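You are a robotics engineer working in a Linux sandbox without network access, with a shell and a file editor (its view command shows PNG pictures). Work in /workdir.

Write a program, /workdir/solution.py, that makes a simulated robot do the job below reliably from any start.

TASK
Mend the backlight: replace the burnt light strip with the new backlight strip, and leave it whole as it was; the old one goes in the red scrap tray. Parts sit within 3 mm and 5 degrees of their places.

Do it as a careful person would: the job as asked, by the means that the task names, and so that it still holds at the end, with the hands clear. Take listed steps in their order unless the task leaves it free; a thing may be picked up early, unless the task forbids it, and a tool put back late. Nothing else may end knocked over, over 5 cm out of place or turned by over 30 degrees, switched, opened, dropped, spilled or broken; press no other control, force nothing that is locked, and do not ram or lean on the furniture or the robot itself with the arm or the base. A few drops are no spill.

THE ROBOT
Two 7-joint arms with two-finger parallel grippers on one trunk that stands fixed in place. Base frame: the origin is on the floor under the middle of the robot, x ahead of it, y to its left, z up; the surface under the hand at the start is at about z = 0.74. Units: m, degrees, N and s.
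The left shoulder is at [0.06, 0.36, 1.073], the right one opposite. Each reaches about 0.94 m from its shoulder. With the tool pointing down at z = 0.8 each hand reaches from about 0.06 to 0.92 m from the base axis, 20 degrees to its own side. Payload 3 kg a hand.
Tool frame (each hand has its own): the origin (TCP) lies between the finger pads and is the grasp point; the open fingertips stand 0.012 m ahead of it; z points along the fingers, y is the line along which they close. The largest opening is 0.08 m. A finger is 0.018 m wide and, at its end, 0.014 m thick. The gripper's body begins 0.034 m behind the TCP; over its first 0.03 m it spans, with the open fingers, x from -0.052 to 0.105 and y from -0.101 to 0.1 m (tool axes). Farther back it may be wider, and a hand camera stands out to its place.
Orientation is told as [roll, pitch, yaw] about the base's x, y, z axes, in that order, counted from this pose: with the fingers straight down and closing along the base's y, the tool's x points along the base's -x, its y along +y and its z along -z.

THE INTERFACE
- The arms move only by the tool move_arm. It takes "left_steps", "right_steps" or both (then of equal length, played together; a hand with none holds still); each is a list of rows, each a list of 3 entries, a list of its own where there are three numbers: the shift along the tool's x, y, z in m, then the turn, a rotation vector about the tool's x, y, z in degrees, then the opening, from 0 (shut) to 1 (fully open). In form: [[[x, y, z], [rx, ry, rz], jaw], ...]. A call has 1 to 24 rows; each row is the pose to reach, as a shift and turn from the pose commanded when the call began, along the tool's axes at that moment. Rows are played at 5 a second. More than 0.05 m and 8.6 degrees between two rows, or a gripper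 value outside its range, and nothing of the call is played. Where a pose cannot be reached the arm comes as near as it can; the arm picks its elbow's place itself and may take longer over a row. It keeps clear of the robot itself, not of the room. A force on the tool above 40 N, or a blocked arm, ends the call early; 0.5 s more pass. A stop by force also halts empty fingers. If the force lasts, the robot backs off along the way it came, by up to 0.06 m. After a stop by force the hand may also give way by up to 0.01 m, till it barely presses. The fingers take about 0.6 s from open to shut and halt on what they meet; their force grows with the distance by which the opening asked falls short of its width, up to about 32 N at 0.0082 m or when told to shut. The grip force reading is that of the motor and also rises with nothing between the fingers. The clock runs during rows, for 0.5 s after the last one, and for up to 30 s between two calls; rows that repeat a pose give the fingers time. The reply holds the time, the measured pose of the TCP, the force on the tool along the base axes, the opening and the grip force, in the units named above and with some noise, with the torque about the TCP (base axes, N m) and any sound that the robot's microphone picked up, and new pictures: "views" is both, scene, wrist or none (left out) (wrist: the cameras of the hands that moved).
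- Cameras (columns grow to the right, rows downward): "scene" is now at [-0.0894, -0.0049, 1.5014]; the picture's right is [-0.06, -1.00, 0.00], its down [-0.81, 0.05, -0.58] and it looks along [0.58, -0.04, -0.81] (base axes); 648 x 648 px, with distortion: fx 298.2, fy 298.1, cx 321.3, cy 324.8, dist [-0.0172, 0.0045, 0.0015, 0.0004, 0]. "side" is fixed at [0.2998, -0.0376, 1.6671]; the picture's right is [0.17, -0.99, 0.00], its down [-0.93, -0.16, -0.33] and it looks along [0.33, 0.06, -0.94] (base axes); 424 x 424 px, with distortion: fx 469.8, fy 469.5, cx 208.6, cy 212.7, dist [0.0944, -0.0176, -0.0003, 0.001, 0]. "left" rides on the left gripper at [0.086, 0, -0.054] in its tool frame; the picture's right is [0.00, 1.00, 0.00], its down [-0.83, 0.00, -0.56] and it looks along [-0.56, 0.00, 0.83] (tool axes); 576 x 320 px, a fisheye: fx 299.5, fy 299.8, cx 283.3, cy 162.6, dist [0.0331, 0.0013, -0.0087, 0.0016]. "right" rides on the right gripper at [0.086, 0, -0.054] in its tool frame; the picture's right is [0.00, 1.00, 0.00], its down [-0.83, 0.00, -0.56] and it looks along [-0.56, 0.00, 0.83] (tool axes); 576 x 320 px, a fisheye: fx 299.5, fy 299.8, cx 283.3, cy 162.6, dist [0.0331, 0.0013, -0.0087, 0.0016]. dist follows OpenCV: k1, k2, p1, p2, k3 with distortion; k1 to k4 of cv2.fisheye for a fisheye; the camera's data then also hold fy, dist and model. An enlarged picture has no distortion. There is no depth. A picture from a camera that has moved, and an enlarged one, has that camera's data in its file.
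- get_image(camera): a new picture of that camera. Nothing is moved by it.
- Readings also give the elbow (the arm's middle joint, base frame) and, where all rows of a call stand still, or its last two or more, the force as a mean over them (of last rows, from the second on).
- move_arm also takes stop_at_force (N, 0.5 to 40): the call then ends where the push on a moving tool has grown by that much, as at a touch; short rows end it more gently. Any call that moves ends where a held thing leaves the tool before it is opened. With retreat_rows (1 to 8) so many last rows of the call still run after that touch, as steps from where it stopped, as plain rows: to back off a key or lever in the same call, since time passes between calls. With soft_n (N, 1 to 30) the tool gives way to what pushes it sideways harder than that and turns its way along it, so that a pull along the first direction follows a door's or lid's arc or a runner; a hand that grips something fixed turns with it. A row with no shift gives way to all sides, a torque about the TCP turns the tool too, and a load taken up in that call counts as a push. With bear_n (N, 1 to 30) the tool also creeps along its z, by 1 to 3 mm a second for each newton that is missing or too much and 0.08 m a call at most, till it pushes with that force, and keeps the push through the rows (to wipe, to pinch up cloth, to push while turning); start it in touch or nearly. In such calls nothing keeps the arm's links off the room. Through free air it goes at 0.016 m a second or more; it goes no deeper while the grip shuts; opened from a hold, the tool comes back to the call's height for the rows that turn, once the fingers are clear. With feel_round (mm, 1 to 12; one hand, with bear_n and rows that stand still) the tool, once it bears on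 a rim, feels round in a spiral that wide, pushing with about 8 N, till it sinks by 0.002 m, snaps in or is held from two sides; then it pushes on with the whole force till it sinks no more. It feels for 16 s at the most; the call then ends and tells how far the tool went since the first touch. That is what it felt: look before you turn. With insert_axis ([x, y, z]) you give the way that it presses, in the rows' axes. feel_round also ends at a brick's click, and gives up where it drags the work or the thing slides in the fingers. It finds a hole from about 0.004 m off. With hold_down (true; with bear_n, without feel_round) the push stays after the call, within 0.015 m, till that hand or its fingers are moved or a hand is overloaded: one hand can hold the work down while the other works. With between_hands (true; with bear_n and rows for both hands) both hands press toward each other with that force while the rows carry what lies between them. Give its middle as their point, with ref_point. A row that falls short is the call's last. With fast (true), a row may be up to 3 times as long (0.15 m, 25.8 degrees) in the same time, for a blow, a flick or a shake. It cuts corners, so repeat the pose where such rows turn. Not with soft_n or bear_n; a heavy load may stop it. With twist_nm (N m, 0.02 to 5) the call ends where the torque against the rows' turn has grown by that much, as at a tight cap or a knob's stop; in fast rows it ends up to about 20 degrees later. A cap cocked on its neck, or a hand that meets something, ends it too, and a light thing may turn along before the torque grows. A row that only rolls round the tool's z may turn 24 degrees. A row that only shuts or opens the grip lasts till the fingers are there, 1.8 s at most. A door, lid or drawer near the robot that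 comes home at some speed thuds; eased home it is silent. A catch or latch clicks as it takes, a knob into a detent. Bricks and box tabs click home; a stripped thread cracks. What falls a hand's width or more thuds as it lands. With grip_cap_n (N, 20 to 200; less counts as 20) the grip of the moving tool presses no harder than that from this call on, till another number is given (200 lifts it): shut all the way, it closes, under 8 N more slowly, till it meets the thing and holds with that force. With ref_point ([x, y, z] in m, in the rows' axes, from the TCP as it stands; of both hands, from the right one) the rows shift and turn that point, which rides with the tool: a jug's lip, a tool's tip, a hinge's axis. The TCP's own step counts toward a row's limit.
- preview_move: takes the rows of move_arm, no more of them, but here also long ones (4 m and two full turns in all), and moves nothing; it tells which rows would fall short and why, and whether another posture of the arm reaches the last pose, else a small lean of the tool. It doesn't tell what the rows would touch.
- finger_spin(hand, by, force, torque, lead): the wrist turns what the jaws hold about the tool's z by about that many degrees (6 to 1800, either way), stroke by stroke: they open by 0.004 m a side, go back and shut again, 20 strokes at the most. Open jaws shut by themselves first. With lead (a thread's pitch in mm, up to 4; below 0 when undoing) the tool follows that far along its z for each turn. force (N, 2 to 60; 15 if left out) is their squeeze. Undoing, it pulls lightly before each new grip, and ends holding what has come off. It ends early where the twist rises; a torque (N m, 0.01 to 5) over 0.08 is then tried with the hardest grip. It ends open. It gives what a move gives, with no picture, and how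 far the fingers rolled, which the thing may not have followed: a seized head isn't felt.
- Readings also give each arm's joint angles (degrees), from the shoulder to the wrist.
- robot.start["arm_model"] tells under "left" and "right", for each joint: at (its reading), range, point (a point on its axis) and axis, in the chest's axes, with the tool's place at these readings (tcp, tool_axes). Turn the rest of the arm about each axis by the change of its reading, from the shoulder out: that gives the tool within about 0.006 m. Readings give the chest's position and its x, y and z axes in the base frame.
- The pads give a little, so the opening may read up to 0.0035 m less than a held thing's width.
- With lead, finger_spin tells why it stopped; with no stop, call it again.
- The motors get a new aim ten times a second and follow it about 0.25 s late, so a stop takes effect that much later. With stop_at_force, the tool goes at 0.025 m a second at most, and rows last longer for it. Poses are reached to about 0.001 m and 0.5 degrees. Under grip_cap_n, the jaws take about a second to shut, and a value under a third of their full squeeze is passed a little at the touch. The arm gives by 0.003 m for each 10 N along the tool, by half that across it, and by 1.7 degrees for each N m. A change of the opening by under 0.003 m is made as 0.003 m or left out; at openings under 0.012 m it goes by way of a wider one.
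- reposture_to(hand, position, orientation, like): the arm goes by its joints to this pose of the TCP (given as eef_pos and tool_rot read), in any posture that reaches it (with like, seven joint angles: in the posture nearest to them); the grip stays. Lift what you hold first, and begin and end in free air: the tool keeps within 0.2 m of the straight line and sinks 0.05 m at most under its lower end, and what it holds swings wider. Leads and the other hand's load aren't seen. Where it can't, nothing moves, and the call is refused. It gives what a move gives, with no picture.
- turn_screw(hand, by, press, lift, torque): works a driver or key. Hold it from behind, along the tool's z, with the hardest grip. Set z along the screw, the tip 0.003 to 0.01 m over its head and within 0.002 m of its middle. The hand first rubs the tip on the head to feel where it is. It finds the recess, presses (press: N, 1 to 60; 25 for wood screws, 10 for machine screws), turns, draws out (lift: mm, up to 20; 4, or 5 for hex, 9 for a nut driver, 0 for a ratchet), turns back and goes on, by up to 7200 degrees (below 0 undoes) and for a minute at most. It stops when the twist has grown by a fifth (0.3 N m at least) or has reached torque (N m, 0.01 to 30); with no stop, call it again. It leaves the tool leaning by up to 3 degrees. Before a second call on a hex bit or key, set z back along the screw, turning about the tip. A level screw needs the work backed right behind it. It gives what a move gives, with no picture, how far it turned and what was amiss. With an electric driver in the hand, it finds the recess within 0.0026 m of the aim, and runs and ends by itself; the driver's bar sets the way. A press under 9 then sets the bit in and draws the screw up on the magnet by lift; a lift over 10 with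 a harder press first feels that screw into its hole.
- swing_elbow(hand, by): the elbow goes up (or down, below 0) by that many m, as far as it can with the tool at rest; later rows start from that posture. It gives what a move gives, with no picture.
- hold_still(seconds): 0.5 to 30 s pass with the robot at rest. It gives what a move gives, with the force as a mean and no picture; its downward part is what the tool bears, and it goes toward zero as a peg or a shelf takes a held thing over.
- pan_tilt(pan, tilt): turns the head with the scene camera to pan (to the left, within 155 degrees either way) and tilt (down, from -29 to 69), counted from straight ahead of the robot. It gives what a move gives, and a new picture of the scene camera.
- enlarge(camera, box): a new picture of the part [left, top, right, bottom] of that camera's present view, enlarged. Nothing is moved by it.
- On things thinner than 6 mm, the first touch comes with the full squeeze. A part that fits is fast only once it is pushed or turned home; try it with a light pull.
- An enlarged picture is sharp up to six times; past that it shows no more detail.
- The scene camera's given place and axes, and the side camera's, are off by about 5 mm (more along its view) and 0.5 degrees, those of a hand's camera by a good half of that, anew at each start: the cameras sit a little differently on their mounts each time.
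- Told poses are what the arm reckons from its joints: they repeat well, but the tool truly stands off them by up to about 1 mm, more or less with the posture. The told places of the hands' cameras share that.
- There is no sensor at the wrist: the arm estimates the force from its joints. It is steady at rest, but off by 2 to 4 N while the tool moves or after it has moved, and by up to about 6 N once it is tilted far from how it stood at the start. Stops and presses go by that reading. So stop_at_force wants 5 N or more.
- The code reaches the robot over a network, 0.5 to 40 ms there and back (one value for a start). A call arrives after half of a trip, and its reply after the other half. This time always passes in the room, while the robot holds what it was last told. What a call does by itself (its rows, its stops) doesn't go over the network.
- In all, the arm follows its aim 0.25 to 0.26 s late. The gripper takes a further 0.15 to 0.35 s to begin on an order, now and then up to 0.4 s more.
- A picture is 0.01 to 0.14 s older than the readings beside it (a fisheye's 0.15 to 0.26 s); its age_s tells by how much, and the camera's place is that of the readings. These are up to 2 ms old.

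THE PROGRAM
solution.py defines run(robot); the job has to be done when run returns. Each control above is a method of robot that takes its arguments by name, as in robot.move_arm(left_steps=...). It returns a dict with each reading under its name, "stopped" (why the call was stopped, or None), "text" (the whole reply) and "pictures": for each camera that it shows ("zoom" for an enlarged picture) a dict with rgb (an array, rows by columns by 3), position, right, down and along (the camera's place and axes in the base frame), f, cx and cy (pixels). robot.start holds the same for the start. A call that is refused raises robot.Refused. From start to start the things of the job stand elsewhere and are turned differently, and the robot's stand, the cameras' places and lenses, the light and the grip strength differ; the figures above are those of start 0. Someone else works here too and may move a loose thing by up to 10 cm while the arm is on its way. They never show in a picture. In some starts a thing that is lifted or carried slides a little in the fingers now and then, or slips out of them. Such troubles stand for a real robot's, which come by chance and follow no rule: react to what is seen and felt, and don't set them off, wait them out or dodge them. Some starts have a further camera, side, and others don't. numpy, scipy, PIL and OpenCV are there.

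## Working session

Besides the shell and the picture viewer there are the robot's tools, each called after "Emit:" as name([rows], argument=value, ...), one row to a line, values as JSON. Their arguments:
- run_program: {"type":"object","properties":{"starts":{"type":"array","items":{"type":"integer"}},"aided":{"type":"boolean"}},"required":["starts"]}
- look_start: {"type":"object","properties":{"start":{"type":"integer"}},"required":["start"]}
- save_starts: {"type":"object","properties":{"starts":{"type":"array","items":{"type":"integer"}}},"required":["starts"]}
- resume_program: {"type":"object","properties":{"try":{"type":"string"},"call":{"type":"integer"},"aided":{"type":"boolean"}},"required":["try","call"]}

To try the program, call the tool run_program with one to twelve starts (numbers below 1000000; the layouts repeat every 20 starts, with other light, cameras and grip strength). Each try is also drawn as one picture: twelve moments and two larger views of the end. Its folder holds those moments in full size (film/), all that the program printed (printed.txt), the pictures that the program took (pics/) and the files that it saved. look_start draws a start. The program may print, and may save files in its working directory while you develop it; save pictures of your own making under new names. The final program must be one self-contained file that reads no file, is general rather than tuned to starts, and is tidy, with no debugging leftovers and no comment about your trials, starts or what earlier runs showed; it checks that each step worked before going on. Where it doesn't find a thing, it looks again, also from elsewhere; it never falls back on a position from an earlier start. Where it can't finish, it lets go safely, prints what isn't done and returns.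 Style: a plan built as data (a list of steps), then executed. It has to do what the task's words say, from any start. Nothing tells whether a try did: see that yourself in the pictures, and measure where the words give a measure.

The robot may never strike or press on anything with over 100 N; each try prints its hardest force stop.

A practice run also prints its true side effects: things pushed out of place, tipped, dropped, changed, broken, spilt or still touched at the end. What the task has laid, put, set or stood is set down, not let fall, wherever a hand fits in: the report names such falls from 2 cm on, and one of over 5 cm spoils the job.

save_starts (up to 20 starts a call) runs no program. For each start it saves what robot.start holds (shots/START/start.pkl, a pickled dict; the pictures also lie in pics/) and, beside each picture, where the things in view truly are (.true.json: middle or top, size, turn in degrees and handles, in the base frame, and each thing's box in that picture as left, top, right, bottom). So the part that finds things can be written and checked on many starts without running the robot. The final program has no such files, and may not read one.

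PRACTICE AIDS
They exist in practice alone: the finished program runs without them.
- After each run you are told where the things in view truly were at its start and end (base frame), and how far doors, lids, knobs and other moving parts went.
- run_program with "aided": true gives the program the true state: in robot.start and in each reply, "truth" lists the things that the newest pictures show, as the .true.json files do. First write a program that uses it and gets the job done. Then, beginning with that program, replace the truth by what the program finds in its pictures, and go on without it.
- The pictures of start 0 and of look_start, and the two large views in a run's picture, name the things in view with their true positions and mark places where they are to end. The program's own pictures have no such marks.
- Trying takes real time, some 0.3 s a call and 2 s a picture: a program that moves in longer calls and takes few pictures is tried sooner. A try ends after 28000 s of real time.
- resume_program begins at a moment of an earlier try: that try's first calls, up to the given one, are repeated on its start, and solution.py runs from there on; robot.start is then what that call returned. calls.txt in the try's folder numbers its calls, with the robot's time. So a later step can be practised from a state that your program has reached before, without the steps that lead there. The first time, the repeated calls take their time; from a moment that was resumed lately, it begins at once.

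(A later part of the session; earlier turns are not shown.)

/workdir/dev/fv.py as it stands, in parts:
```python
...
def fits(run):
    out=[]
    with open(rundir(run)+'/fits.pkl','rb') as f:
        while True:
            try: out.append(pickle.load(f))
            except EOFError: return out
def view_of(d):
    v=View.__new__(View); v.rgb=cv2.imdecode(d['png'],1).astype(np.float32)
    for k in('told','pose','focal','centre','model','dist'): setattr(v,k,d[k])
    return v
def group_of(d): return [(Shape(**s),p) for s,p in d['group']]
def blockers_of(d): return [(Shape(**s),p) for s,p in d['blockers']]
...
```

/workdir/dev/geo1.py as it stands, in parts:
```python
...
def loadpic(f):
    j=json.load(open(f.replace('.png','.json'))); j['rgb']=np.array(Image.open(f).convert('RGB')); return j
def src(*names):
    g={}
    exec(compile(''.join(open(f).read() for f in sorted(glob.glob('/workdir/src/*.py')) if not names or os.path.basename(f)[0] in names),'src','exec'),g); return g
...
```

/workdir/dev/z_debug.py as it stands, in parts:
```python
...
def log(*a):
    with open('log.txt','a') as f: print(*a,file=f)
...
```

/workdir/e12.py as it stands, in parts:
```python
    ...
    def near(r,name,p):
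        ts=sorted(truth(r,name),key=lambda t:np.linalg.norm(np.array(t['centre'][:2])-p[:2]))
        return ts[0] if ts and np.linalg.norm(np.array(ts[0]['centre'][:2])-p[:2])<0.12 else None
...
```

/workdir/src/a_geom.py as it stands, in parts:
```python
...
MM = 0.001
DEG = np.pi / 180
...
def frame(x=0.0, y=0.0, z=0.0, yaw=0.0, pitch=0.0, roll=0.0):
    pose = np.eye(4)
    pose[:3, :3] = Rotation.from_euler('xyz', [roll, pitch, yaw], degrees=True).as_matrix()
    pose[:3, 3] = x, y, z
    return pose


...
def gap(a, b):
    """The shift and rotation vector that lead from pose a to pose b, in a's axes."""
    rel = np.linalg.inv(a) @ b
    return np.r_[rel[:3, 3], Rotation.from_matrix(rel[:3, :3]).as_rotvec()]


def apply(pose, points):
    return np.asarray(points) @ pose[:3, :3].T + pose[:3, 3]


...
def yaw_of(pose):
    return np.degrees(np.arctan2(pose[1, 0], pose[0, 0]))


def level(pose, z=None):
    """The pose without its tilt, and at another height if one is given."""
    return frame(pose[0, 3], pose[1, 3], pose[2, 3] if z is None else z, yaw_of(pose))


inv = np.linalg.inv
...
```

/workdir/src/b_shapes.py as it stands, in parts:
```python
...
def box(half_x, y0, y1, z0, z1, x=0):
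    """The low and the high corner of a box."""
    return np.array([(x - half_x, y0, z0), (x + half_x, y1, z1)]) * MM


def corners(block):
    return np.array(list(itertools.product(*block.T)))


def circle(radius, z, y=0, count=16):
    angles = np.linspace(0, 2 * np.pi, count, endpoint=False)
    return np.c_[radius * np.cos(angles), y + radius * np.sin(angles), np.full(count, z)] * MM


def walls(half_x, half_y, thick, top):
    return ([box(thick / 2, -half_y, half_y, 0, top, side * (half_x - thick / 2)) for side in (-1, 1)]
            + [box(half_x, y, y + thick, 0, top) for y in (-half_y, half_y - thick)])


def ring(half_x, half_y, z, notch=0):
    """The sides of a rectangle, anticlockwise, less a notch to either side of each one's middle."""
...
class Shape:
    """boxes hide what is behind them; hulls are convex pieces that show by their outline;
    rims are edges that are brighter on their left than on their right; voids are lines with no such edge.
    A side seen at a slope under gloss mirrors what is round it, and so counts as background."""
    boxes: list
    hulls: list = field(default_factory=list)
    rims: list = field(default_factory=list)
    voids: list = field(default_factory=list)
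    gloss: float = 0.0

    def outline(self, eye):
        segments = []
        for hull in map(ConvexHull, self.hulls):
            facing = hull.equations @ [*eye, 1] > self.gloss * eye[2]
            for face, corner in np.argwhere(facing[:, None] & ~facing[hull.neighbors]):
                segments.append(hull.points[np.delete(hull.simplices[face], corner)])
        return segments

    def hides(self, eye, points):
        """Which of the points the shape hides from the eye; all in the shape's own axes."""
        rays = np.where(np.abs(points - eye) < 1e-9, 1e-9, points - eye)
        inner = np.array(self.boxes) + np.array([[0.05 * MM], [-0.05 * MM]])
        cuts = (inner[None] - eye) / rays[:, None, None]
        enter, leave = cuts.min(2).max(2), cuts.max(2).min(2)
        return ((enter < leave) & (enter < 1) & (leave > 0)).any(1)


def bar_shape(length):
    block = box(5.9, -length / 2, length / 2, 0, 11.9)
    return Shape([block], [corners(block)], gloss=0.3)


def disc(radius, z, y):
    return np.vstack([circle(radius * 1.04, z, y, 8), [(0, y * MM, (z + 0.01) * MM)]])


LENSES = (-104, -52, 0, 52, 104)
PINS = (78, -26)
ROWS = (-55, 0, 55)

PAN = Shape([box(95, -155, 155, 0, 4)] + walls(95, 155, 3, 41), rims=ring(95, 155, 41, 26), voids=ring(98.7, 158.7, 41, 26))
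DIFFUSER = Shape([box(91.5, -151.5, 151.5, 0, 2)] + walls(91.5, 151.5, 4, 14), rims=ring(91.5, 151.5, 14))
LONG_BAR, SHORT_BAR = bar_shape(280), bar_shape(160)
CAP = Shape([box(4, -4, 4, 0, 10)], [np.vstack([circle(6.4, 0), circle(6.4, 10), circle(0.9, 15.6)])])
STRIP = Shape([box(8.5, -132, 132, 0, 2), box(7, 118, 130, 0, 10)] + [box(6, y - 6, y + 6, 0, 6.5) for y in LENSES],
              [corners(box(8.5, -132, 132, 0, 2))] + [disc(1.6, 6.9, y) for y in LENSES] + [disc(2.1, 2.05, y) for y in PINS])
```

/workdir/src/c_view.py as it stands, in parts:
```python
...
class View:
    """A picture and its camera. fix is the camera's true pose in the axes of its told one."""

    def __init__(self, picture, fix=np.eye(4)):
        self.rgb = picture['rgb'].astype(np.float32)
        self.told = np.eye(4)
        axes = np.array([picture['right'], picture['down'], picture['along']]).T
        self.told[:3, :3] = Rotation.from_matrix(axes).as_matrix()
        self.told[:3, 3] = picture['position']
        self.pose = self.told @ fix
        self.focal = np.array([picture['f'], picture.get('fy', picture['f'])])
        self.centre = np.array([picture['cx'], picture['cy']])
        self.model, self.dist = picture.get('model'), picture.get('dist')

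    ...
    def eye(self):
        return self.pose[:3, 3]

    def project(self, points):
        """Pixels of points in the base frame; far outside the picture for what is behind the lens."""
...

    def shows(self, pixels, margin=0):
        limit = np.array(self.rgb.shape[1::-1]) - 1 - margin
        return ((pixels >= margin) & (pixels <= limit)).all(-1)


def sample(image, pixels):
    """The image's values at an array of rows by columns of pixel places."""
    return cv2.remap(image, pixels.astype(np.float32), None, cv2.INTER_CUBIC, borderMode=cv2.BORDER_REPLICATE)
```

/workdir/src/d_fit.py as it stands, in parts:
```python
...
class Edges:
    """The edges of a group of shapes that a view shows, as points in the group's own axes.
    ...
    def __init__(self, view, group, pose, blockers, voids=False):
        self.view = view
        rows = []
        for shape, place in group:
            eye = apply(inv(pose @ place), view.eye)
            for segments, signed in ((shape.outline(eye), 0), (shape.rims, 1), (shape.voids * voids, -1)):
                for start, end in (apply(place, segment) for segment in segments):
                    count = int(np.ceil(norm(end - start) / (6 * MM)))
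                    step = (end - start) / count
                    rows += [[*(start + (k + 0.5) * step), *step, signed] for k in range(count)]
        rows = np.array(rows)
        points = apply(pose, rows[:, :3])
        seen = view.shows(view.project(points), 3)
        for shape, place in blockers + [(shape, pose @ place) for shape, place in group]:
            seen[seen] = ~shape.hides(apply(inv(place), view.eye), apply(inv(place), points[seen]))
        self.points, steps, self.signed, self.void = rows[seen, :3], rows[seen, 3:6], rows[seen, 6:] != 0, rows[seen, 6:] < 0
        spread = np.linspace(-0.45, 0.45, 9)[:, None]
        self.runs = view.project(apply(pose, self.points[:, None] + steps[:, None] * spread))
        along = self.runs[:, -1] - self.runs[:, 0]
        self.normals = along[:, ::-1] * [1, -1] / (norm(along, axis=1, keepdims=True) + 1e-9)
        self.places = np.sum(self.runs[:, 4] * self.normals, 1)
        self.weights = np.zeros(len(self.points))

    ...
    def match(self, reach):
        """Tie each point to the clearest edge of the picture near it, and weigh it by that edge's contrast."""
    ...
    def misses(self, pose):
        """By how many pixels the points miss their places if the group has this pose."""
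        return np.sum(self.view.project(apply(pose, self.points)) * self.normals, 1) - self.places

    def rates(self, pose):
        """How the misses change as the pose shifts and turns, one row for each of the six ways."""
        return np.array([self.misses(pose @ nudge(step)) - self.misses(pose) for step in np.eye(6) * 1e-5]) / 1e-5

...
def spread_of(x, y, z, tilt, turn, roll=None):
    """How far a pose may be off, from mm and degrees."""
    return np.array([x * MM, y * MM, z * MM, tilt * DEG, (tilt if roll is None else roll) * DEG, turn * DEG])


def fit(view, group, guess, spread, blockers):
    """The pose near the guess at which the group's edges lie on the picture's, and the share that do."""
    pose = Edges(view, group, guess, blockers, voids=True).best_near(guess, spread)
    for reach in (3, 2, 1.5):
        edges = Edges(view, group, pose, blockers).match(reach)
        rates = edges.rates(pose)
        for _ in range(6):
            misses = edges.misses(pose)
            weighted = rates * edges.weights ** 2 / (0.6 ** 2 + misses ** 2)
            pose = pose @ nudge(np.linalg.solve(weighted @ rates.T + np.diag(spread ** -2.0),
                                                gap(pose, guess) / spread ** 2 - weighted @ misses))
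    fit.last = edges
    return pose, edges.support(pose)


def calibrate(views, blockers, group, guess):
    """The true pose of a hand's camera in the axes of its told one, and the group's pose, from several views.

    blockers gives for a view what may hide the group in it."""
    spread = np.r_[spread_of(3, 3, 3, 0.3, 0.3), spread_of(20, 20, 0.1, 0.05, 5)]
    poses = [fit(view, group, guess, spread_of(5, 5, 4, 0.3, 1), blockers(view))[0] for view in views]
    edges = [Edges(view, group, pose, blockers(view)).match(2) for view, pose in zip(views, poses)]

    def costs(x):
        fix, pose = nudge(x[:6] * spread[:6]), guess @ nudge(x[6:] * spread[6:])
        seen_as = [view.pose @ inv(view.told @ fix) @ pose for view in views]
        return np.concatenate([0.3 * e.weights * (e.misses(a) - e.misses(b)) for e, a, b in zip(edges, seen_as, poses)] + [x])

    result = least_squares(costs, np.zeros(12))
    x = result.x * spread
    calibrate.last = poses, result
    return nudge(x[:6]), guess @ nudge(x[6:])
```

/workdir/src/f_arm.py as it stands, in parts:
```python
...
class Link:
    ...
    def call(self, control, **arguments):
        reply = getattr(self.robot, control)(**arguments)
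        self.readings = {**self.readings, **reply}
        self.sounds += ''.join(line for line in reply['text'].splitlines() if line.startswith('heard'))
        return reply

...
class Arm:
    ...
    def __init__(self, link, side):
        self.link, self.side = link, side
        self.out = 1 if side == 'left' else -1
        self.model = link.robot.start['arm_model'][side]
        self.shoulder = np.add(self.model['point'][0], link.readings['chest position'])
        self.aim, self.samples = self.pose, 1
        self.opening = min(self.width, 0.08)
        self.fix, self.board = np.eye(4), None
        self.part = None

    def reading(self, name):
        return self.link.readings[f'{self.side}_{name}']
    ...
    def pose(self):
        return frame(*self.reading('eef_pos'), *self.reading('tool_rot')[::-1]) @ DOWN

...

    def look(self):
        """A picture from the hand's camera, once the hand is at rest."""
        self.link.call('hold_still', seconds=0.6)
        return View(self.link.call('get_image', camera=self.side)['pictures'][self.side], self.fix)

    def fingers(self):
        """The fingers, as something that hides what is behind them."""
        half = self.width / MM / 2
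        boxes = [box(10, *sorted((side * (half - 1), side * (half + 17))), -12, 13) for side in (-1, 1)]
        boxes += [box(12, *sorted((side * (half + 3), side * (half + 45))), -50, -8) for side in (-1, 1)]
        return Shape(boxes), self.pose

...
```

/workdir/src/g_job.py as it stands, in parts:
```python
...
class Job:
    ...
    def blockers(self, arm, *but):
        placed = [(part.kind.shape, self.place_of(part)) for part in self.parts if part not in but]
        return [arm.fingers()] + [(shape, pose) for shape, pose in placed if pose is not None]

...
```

View /workdir/v/a.png

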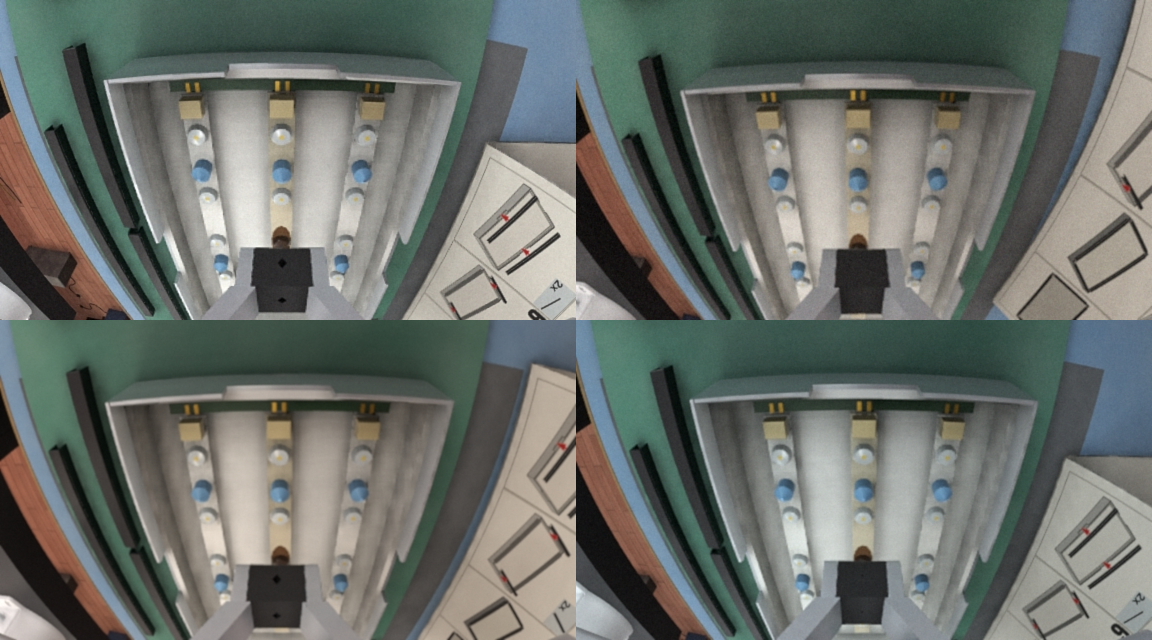

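```bash
cd /workdir && cp -r src src_v1 && cp dev/z_debug.py src_v1/z_debug.txt && python - <<'E'
import re
p='src/b_shapes.py'; s=open(p).read()
s=s.replace('''    """boxes hide what is behind them; hulls are convex pieces that show by their outline;
    rims are edges that are brighter on their left than on their right; voids are lines with no such edge.
    A side seen at a slope under gloss mirrors what is round it, and so counts as background."""
    boxes: list
''','''    """boxes hide what is behind them. patch tells how the shape shows from afar: its colours, and the half width,
    half length and height of a rectangle that has them. hulls are convex pieces that show by their outline;
    rims are edges that are brighter on their left than on their right; voids are lines with no such edge.
    A side seen at a slope under gloss mirrors what is round it, and so counts as background."""
    boxes: list
    patch: tuple = None
''')
s=s.replace('''        return ((enter < leave) & (enter < 1) & (leave > 0)).any(1)

''','''        return ((enter < leave) & (enter < 1) & (leave > 0)).any(1)


def hidden(eye, points, things):
    """Which of the points are hidden from the eye by things, a list of (shape, pose)."""
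    return np.any([shape.hides(apply(inv(pose), eye), apply(inv(pose), points)) for shape, pose in things], 0)


def settle(shape, pose, things, floor):
    """The pose in which a shape comes to rest on things or on the floor; it may slope along its length."""
    _, half_x, half_y, _ = shape.patch
    along = np.arange(-half_y, half_y + 1, 2) * MM
    feet = apply(level(pose), [(x * MM, y, 0) for y in along for x in np.linspace(-half_x, half_x, 7)])
    ground = np.full(len(feet), floor)
    for other, place in things:
        local, boxes = apply(inv(place), feet)[:, None, :2], np.array(other.boxes)
        over = ((local >= boxes[:, 0, :2]) & (local <= boxes[:, 1, :2])).all(2)
        ground = np.maximum(ground, np.max(over * (boxes[:, 1, 2] + place[2, 3]), 1))
    slopes = np.arange(-20, 20.1, 0.5)
    heights = np.max(ground - np.outer(np.tan(slopes * DEG), np.repeat(along, 7)), 1)
    best = np.argmin(heights + 0.1 * MM * np.abs(slopes))
    return level(pose, heights[best]) @ frame(roll=slopes[best])

''')
s=s.replace("Shape([block], [corners(block)], gloss=0.3)","Shape([block], (['black'], 6, length / 2, 9), [corners(block)], gloss=0.3)")
i=s.index('PAN = Shape')
s=s[:i]+'''PAN = Shape([box(95, -155, 155, 0, 4)] + walls(95, 155, 3, 41), (['white'], 84, 144, 33),
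            rims=ring(95, 155, 41, 26), voids=ring(98.7, 158.7, 41, 26))
DIFFUSER = Shape([box(91.5, -151.5, 151.5, 0, 2)] + walls(91.5, 151.5, 4, 14), (['white', 'grey'], 92, 152, 8),
                 rims=ring(91.5, 151.5, 14))
TRAY = Shape([box(42.5, -152.5, 152.5, 0, 4)] + walls(42.5, 152.5, 2, 22), (['red'], 43, 153, 13),
             [corners(box(42, -152, 152, 4, 22))])
LONG_BAR, SHORT_BAR = bar_shape(280), bar_shape(160)
CAP = Shape([box(4, -4, 4, 0, 10)], (['blue'], 5.5, 5.5, 8), [np.vstack([circle(6.4, 0), circle(6.4, 10), circle(0.9, 15.6)])])
STRIP = Shape([box(8.5, -132, 132, 0, 2), box(7, 118, 130, 0, 10)] + [box(6, y - 6, y + 6, 0, 6.5) for y in LENSES],
              (['white', 'tan'], 8.5, 132, 3),
              [corners(box(8.5, -132, 132, 0, 2))] + [disc(1.6, 6.9, y) for y in LENSES] + [disc(2.1, 2.05, y) for y in PINS])
'''
open(p,'w').write(s)
p='src/d_fit.py'; s=open(p).read()
s=s.replace('''        seen = view.shows(view.project(points), 3)
        for shape, place in blockers + [(shape, pose @ place) for shape, place in group]:
            seen[seen] = ~shape.hides(apply(inv(place), view.eye), apply(inv(place), points[seen]))
''','''        things = blockers + [(shape, pose @ place) for shape, place in group]
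        seen = view.shows(view.project(points), 3) & ~hidden(view.eye, points, things)
''')
s=s.replace("    fit.last = edges\n","").replace('''    result = least_squares(costs, np.zeros(12))
    x = result.x * spread
    calibrate.last = poses, result
''','''    x = least_squares(costs, np.zeros(12)).x * spread
''')
open(p,'w').write(s)
E
cat > src/e_spot.py <<'E'


# ---------------------------------------------------------------- spotting shapes by their colour
# Colours are logarithms of red over green, of blue over green and of brightness, less those of the green board.

COLOURS = dict(board=(0, 0, 0), shade=(0, 0, -0.5), table=(0.15, 0.29, 0.2), grey=(0.32, 0.13, 0.1), white=(0.33, 0.11, 0.78),
               black=(0.35, 0.13, -0.5), tan=(0.4, -0.14, 0.63), red=(1.18, 0, -0.2), blue=(0.03, 0.29, 0.42))
CELL = 2 * MM


def likeness(view, names):
    """For each pixel, how surely it has one of the named colours."""
    red, green, blue = cv2.split(np.log(cv2.GaussianBlur(view.rgb, (0, 0), 0.7) + 8))
    tones = np.dstack([red - green, blue - green, (red + green + blue) / 3])
    board = (red < green - 0.15) & (blue < green) & (red + blue < 2 * green - 0.35)
    tones -= np.median(tones[board], 0) if board.mean() > 0.005 else (-0.33, -0.13, 4.6)
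    distances = np.sum(((tones[:, :, None] - list(COLOURS.values())) / (0.1, 0.1, 0.3)) ** 2, 3)
    odds = np.exp(distances.min(2, keepdims=True) - distances)
    return (odds @ np.isin(list(COLOURS), names) / odds.sum(2)).astype(np.float32)


def spot(view, shape, near, blockers, reach=0.4):
    """The level pose at the height of near where the shape shows best, and how well, from 0 to 1.

    Of the two ways round, it gives the one that is nearer to that pose's."""
    names, half_x, half_y, height = shape.patch
    steps = np.arange(-reach, reach, CELL)
    places = near[:3, 3] + np.stack(np.meshgrid(steps, steps, height * MM, indexing='ij'), -1)[:, :, 0]
    pixels = view.project(places)
    unseen = ~view.shows(pixels)
    unseen[~unseen] = hidden(view.eye, places[~unseen], blockers)
    signal = sample(likeness(view, names), pixels) * (1 - cv2.dilate(unseen.astype(np.uint8), np.ones((5, 5))))
    count = int((np.hypot(half_x, half_y) + 12) * MM / CELL)
    cells = np.moveaxis(np.mgrid[-count:count + 1, -count:count + 1], 0, -1) * CELL / MM
    farness = 0.4 * np.hypot(steps[:, None], steps)
    found = []
    for yaw in yaw_of(near) + (np.arange(-90, 90, 1.5) if half_y > half_x else np.zeros(1)):
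        outside = np.max(np.abs(cells @ frame(yaw=yaw)[:2, :2]) - (half_x, half_y), -1)
        core = np.clip(0.5 - outside / 2, 0, 1)
        border = np.clip(4.5 - outside / 2, 0, 1) - core
        scores = cv2.filter2D(signal, -1, core / core.sum() - border / border.sum(), borderType=cv2.BORDER_CONSTANT)
        best = np.unravel_index(np.argmax(scores - farness), scores.shape)
        found.append((scores[best] - farness[best], frame(*places[best][:2], near[2, 3], yaw), scores[best]))
    return max(found, key=lambda entry: entry[0])[1:]


def yellowness(view, pose, points):
    """How yellow the view is at most of these points, given in mm in the axes of a pose."""
    colours = sample(view.rgb, view.project(apply(pose, np.array([points]) * MM)))[0] + 8
    return np.median(np.log(colours[:, 0] / colours[:, 2]))


def plug_ahead(view, pose):
    """The pose of a strip, turned if need be so that the end with the tan plug lies at its +y."""
    plug = [(x, y, 10) for x in (-3, 0, 3) for y in (121, 124, 127)]
    return max((pose, pose @ frame(yaw=180)), key=lambda way: yellowness(view, way, plug))
E
cat > dev/t12.py <<'E'
import sys,time; sys.path.insert(0,'dev')
from geo1 import *
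G=src('a','b','c','d','e'); globals().update(G)
def things(s,c):
    t=json.load(open(f'shots/{s}/pics/000_{c}.true.json')); return t if isinstance(t,list) else t['things']
none=[(CAP,frame())]
for s in range(20):
  T=things(s,'scene'); out=f'{s:2}'
  v=View(loadpic(f'shots/{s}/pics/000_scene.png')); t0=time.time()
  for n,shape,z in(('diffuser',PAN,.748),('red scrap',TRAY,.748),('new back',STRIP,.758)):
    t=[t for t in T if n in t['name']][0]
    p,sc=spot(v,shape,frame(.6,0,z),none,.5)
    out+=f" | {sc:.2f} {np.round((p[:2,3]-t['centre'][:2])*1e3).astype(int)} {(yaw_of(p)-t['yaw']-(0 if n=='red scrap' else 90)+90)%180-90:.0f}"
    if shape is STRIP: out+=f' plug {yaw_of(plug_ahead(v,p)):.0f}'
  print(out,f'{time.time()-t0:.1f}s')
E
python dev/t12.py
```

```text
 0 | 0.86 [5 4] 0 | 0.87 [-3  3] 0 | 0.80 [1 3] 0 plug 90 6.9s
 1 | 0.84 [ -1 -12] -2 | 0.89 [  2 -11] -1 | 0.72 [  1 -11] -2 plug 88 5.8s
 2 | 0.86 [9 4] 2 | 0.81 [3 7] 0 | 0.80 [7 5] 0 plug 90 6.1s
 3 | 0.86 [1 8] 2 | 0.83 [-3 11] 0 | 0.76 [3 9] 0 plug 90 6.3s
 4 | 0.81 [15 10] 0 | 0.88 [7 7] 2 | 0.68 [9 7] 2 plug 92 9.0s
 5 | 0.85 [ 5 -2] -2 | 0.89 [ 5 -1] 0 | 0.68 [ 3 -1] 0 plug 90 7.7s
 6 | 0.87 [9 0] 0 | 0.76 [11  7] 0 | 0.81 [5 5] 0 plug 90 6.7s
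 7 | 0.85 [15 -6] 0 | 0.83 [21 -1] 0 | 0.77 [15 -3] 0 plug 90 6.3s
 8 | 0.83 [25  0] 0 | 0.77 [13  5] 0 | 0.77 [21  3] 0 plug 90 7.1s
 9 | 0.83 [19 -2] 2 | 0.82 [19  1] 0 | 0.79 [13  1] 0 plug 90 7.4s
10 | 0.86 [19  4] 0 | 0.79 [11  5] 0 | 0.77 [17  5] 0 plug 90 6.9s
11 | 0.84 [-15   4] 0 | 0.95 [-13  -5] 0 | 0.75 [-11  -3] 0 plug 90 6.7s
12 | 0.86 [ 3 -6] 0 | 0.86 [ 5 -6] 0 | 0.67 [ 5 -7] 0 plug 90 6.4s
13 | 0.86 [15 -8] 0 | 0.86 [11 -7] 0 | 0.75 [13 -7] 0 plug 90 5.8s
14 | 0.86 [ 15 -10] 0 | 0.84 [ 5 -3] 0 | 0.78 [13 -5] 0 plug 90 8.3s
15 | 0.84 [ 9 -2] -2 | 0.73 [3 5] 0 | 0.77 [9 1] 0 plug 90 5.8s
16 | 0.85 [-1  6] 2 | 0.89 [-5  5] 0 | 0.78 [-5  5] 0 plug 90 7.3s
17 | 0.81 [ 9 10] 0 | 0.79 [ 5 13] 0 | 0.79 [ 7 11] 0 plug 90 7.9s
18 | 0.85 [ 7 -2] 2 | 0.91 [ 3 -3] 0 | 0.74 [ 3 -3] 0 plug 90 8.1s
19 | 0.79 [-9 12] 2 | 0.94 [-13   5] 0 | 0.70 [-13   5] 0 plug 90 7.7s
```

```bash
cd /workdir && python - <<'E'
p='src/b_shapes.py'; s=open(p).read()
s=s.replace("PAN = Shape([box(95, -155, 155, 0, 4)] + walls(95, 155, 3, 41), (['white'], 84, 144, 33),\n            rims=","PAN = Shape([box(95, -155, 155, 0, 4)] + walls(95, 155, 3, 41) + [box(7, -132, 132, 0, 9, x) for x in ROWS],\n            (['white'], 84, 144, 33), rims=")
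open(p,'w').write(s)
p='src/f_arm.py'; s=open(p).read()
s=s.replace('''        self.part = None

''','''
''')
s=s.replace('''    def look(self):
        """A picture from the hand's camera, once the hand is at rest."""
        self.link.call('hold_still', seconds=0.6)
        return View(self.link.call('get_image', camera=self.side)['pictures'][self.side], self.fix)
''','''    def look(self):
        """A picture from the hand's camera, once the hand is at rest."""
        self.link.call('hold_still', seconds=0.6)
        return View(self.link.call('get_image', camera=self.side)['pictures'][self.side], self.fix, [self.fingers()])
''')
open(p,'w').write(s)
p='src/c_view.py'; s=open(p).read()
s=s.replace('''    """A picture and its camera. fix is the camera's true pose in the axes of its told one."""

    def __init__(self, picture, fix=np.eye(4)):
        self.rgb = picture['rgb'].astype(np.float32)
''','''    """A picture and its camera. fix is the camera's true pose in the axes of its told one;
    fingers is what of the robot shows in the picture, as a list of (shape, pose)."""

    def __init__(self, picture, fix=np.eye(4), fingers=()):
        self.rgb, self.fingers = picture['rgb'].astype(np.float32), list(fingers)
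''')
s=s.replace('''    def shows(self, pixels, margin=0):
        limit = np.array(self.rgb.shape[1::-1]) - 1 - margin
        return ((pixels >= margin) & (pixels <= limit)).all(-1)
''','''    def shows(self, pixels, margin=0):
        limit = np.array(self.rgb.shape[1::-1]) - 1 - margin
        return ((pixels >= margin) & (pixels <= limit)).all(-1)

    def sees(self, points, things):
        """Which of the points are in the picture and not hidden by things, a list of (shape, pose)."""
        seen = self.shows(self.project(points), 3)
        for shape, pose in self.fingers + things:
            seen[seen] = ~shape.hides(apply(inv(pose), self.eye), apply(inv(pose), points[seen]))
        return seen
''')
open(p,'w').write(s)
p='src/b_shapes.py'; s=open(p).read()
i=s.index('def hidden('); j=s.index('def settle(')
s=s[:i]+s[j:]
open(p,'w').write(s)
p='src/d_fit.py'; s=open(p).read()
s=s.replace('''        points = apply(pose, rows[:, :3])
        things = blockers + [(shape, pose @ place) for shape, place in group]
        seen = view.shows(view.project(points), 3) & ~hidden(view.eye, points, things)
''','''        seen = view.sees(apply(pose, rows[:, :3]), blockers + [(shape, pose @ place) for shape, place in group])
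''')
s=s.replace('''def calibrate(views, blockers, group, guess):
    """The true pose of a hand's camera in the axes of its told one, and the group's pose, from several views.

    blockers gives for a view what may hide the group in it."""
''','''def calibrate(views, group, guess):
    """The true pose of a hand's camera in the axes of its told one, and the group's pose, from several views."""
''').replace("spread_of(5, 5, 4, 0.3, 1), blockers(view))","spread_of(5, 5, 4, 0.3, 1), [])").replace("Edges(view, group, pose, blockers(view)).match(2)","Edges(view, group, pose, []).match(2)")
open(p,'w').write(s)
p='src/e_spot.py'; s=open(p).read()
s=s.replace('''    pixels = view.project(places)
    unseen = ~view.shows(pixels)
    unseen[~unseen] = hidden(view.eye, places[~unseen], blockers)
    signal = sample(likeness(view, names), pixels) * (1 - cv2.dilate(unseen.astype(np.uint8), np.ones((5, 5))))
''','''    seen = cv2.erode(view.sees(places, blockers).astype(np.uint8), np.ones((5, 5)))
    signal = sample(likeness(view, names), view.project(places)) * seen
''')
open(p,'w').write(s)
p='dev/fv.py'; s=open(p).read()
s=s.replace("    for k in('told'","    v.fingers=[(Shape(**s),p) for s,p in d.get('fingers',[])]\n    for k in('told'")
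open(p,'w').write(s)
E
cat > dev/t13.py <<'E'
import sys; sys.path.insert(0,'dev')
from fv import *
R={}
for s in (3,7,9,12,14):
  for k,d in enumerate(fits(f'23:{s}')):
    sh_=d['group'][0][0]
    if len(d['group'])>1 or d['result'][2,3]>.765: continue
    if d['spread'][0]<.002: continue
    n=len(sh_['hulls']); kind='diff' if n==0 else 'strip' if n>3 else 'cap' if len(sh_['hulls'][0])>8 else 'long' if sh_['boxes'][0][1][1]>.1 else 'short'
    v=view_of(d); g=group_of(d); bl=blockers_of(d); out=[]
    for shift in (0,.012,-.012,.04):
        pose=d['result'] if not shift else fit(v,g,d['result']@frame(0,shift),d['spread'],bl)[0]
        e=Edges(v,g,pose,bl).match(1.5); ok=(e.weights>.4)&(abs(e.misses(pose))<1); r=e.rates(pose)[:2]**2
        sh2=(r@ok)/(r.sum(1)+1e-9); out.append(f'{ok.mean():.2f}/{sh2[0]:.2f}/{sh2[1]:.2f} n{r[1].sum()/max(r[1].max(),1):.0f} {gap(d["result"],pose)[1]*1e3:.0f}')
    R.setdefault(kind,[]).append(f'{s}:{k} '+' | '.join(out))
for k in R: print(k); print('\n'.join(R[k][:9]))
E
python dev/t13.py
```

```text
diff
3:22 1.00/1.00/1.00 n11 0 | 0.75/0.83/0.12 n11 22 | 0.83/0.95/0.11 n11 -5 | 0.61/0.69/0.03 n10 42
3:66 1.00/1.00/1.00 n9 0 | 0.81/0.97/0.00 n8 12 | 0.68/1.00/0.00 n21 -12 | 0.82/0.93/0.00 n1 40
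3:78 1.00/1.00/1.00 n9 -0 | 0.82/0.97/0.00 n7 12 | 0.67/1.00/0.00 n20 -12 | 0.85/0.94/0.95 n0 40
3:82 1.00/1.00/1.00 n11 0 | 0.72/0.90/0.42 n11 13 | 0.84/0.99/0.10 n11 -5 | 0.62/0.68/0.04 n10 42
7:25 0.94/0.77/1.00 n11 0 | 0.93/0.98/0.70 n10 11 | 0.98/0.99/1.00 n10 -5 | 0.68/0.73/0.05 n10 46
7:81 1.00/1.00/1.00 n8 -0 | 0.84/0.97/0.28 n7 11 | 0.88/1.00/0.32 n8 -7 | 0.81/0.92/0.93 n0 40
7:85 1.00/1.00/1.00 n11 -0 | 0.74/0.90/0.56 n11 14 | 0.83/0.96/0.12 n11 -5 | 0.62/0.63/0.05 n10 45
9:22 1.00/1.00/1.00 n11 0 | 0.87/0.91/0.57 n11 11 | 0.84/0.96/0.11 n11 -5 | 0.65/0.71/0.04 n10 44
9:57 1.00/1.00/1.00 n9 0 | 0.88/0.97/0.56 n7 15 | 0.91/1.00/0.48 n9 -8 | 0.80/0.92/0.00 n1 40
strip
3:36 0.99/1.00/0.95 n12 -0 | 0.75/0.79/0.26 n13 14 | 0.67/0.82/0.10 n12 -17 | 0.70/0.79/0.10 n12 35
7:39 0.96/0.98/0.87 n12 0 | 0.71/0.77/0.29 n13 13 | 0.72/0.82/0.21 n12 -16 | 0.70/0.79/0.24 n13 35
9:36 0.96/0.98/0.91 n12 0 | 0.68/0.75/0.31 n13 16 | 0.69/0.82/0.12 n12 -17 | 0.68/0.78/0.22 n13 35
12:36 0.95/0.96/0.87 n13 0 | 0.69/0.74/0.19 n14 18 | 0.64/0.78/0.15 n12 -16 | 0.65/0.76/0.07 n13 37
14:36 0.99/0.98/1.00 n13 0 | 0.73/0.77/0.34 n14 16 | 0.65/0.78/0.31 n12 -14 | 0.71/0.80/0.12 n13 34
cap
3:41 0.71/0.73/0.66 n12 -0 | 0.33/0.31/0.39 n12 8 | 0.15/0.09/0.20 n9 -13 | 0.00/0.00/0.00 n12 39
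3:46 0.70/0.78/0.57 n9 0 | 0.15/0.09/0.20 n9 13 | 0.29/0.27/0.34 n12 -8 | 0.00/0.00/0.00 n8 40
7:44 0.75/0.86/0.58 n9 0 | 0.29/0.27/0.34 n12 8 | 0.30/0.21/0.38 n9 -13 | 0.00/0.00/0.00 n12 41
7:55 0.70/0.81/0.53 n9 0 | 0.20/0.11/0.29 n9 13 | 0.33/0.32/0.38 n12 -8 | 0.00/0.00/0.00 n8 40
9:41 0.80/0.96/0.58 n9 0 | 0.38/0.40/0.39 n12 8 | 0.15/0.02/0.28 n9 -13 | 0.12/0.01/0.20 n12 43
9:52 0.70/0.82/0.52 n9 0 | 0.10/0.00/0.20 n9 13 | 0.29/0.23/0.37 n12 -8 | 0.00/0.00/0.00 n8 40
12:41 0.65/0.76/0.48 n9 0 | 0.38/0.41/0.38 n12 8 | 0.20/0.14/0.25 n9 -13 | 0.00/0.00/0.00 n12 40
12:46 0.55/0.67/0.38 n9 0 | 0.10/0.00/0.20 n9 13 | 0.33/0.36/0.34 n12 -8 | 0.00/0.00/0.00 n8 40
14:41 0.65/0.73/0.52 n9 0 | 0.33/0.32/0.38 n12 8 | 0.15/0.09/0.20 n9 -13 | 0.00/0.00/0.00 n12 40
long
3:83 0.78/0.75/0.71 n0 -0 | 0.78/0.75/0.71 n0 12 | 0.78/0.75/0.71 n0 -12 | 0.79/0.78/0.00 n2 40
3:88 0.71/0.67/0.59 n0 0 | 0.71/0.67/0.59 n0 12 | 0.71/0.67/0.59 n0 -12 | 0.66/0.65/0.00 n2 40
7:19 0.84/0.79/0.65 n0 0 | 0.84/0.79/0.65 n0 12 | 0.86/0.81/0.67 n0 -12 | 0.90/0.86/0.77 n0 40
7:86 0.85/0.81/0.72 n0 0 | 0.84/0.78/0.66 n0 12 | 0.85/0.81/0.72 n0 -12 | 0.84/0.78/0.61 n0 40
7:91 0.94/0.90/0.79 n0 0 | 0.94/0.90/0.79 n0 12 | 0.94/0.90/0.79 n0 -12 | 0.87/0.84/0.75 n0 40
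9:62 0.90/0.91/0.94 n0 0 | 0.90/0.91/0.94 n0 12 | 0.90/0.91/0.94 n0 -12 | 0.89/0.93/0.00 n2 40
9:67 0.86/0.85/0.90 n0 0 | 0.86/0.85/0.90 n0 12 | 0.84/0.84/0.90 n0 -12 | 0.81/0.85/0.00 n2 40
12:56 0.88/0.86/0.84 n0 0 | 0.90/0.87/0.85 n0 12 | 0.88/0.86/0.84 n0 -12 | 0.86/0.85/0.00 n2 40
12:61 0.81/0.75/0.52 n0 0 | 0.81/0.75/0.52 n0 12 | 0.81/0.75/0.52 n0 -12 | 0.83/0.82/0.00 n2 40
short
3:93 0.76/0.71/1.00 n2 0 | 0.64/0.66/0.00 n2 12 | 0.68/0.68/0.47 n2 -6 | 0.58/0.55/0.00 n2 40
3:115 0.76/0.67/1.00 n2 -0 | 0.67/0.65/0.00 n2 12 | 0.65/0.66/0.03 n2 -10 | 0.58/0.53/0.00 n2 40
3:137 0.71/0.64/1.00 n2 -0 | 0.60/0.60/0.00 n2 12 | 0.68/0.68/0.00 n2 -8 | 0.56/0.53/0.00 n2 40
7:96 0.74/0.71/0.94 n2 -0 | 0.60/0.58/0.00 n2 13 | 0.66/0.66/0.00 n2 -11 | 0.54/0.50/0.00 n2 40
7:101 0.88/0.86/1.00 n2 0 | 0.79/0.83/0.01 n2 10 | 0.83/0.81/0.93 n2 -13 | 0.75/0.82/0.01 n2 37
9:72 0.67/0.61/1.00 n2 0 | 0.62/0.65/0.00 n2 12 | 0.60/0.63/0.02 n2 -10 | 0.58/0.57/0.00 n2 40
9:94 0.71/0.71/0.07 n2 0 | 0.62/0.64/0.00 n2 12 | 0.69/0.75/0.00 n2 -8 | 0.72/0.70/0.00 n2 40
9:99 0.84/0.87/0.53 n2 0 | 0.77/0.82/0.04 n2 8 | 0.78/0.76/0.93 n2 -14 | 0.67/0.76/0.02 n2 35
12:70 0.67/0.63/1.00 n2 -0 | 0.57/0.60/0.00 n2 12 | 0.61/0.63/0.03 n2 -9 | 0.56/0.55/0.00 n2 40
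```

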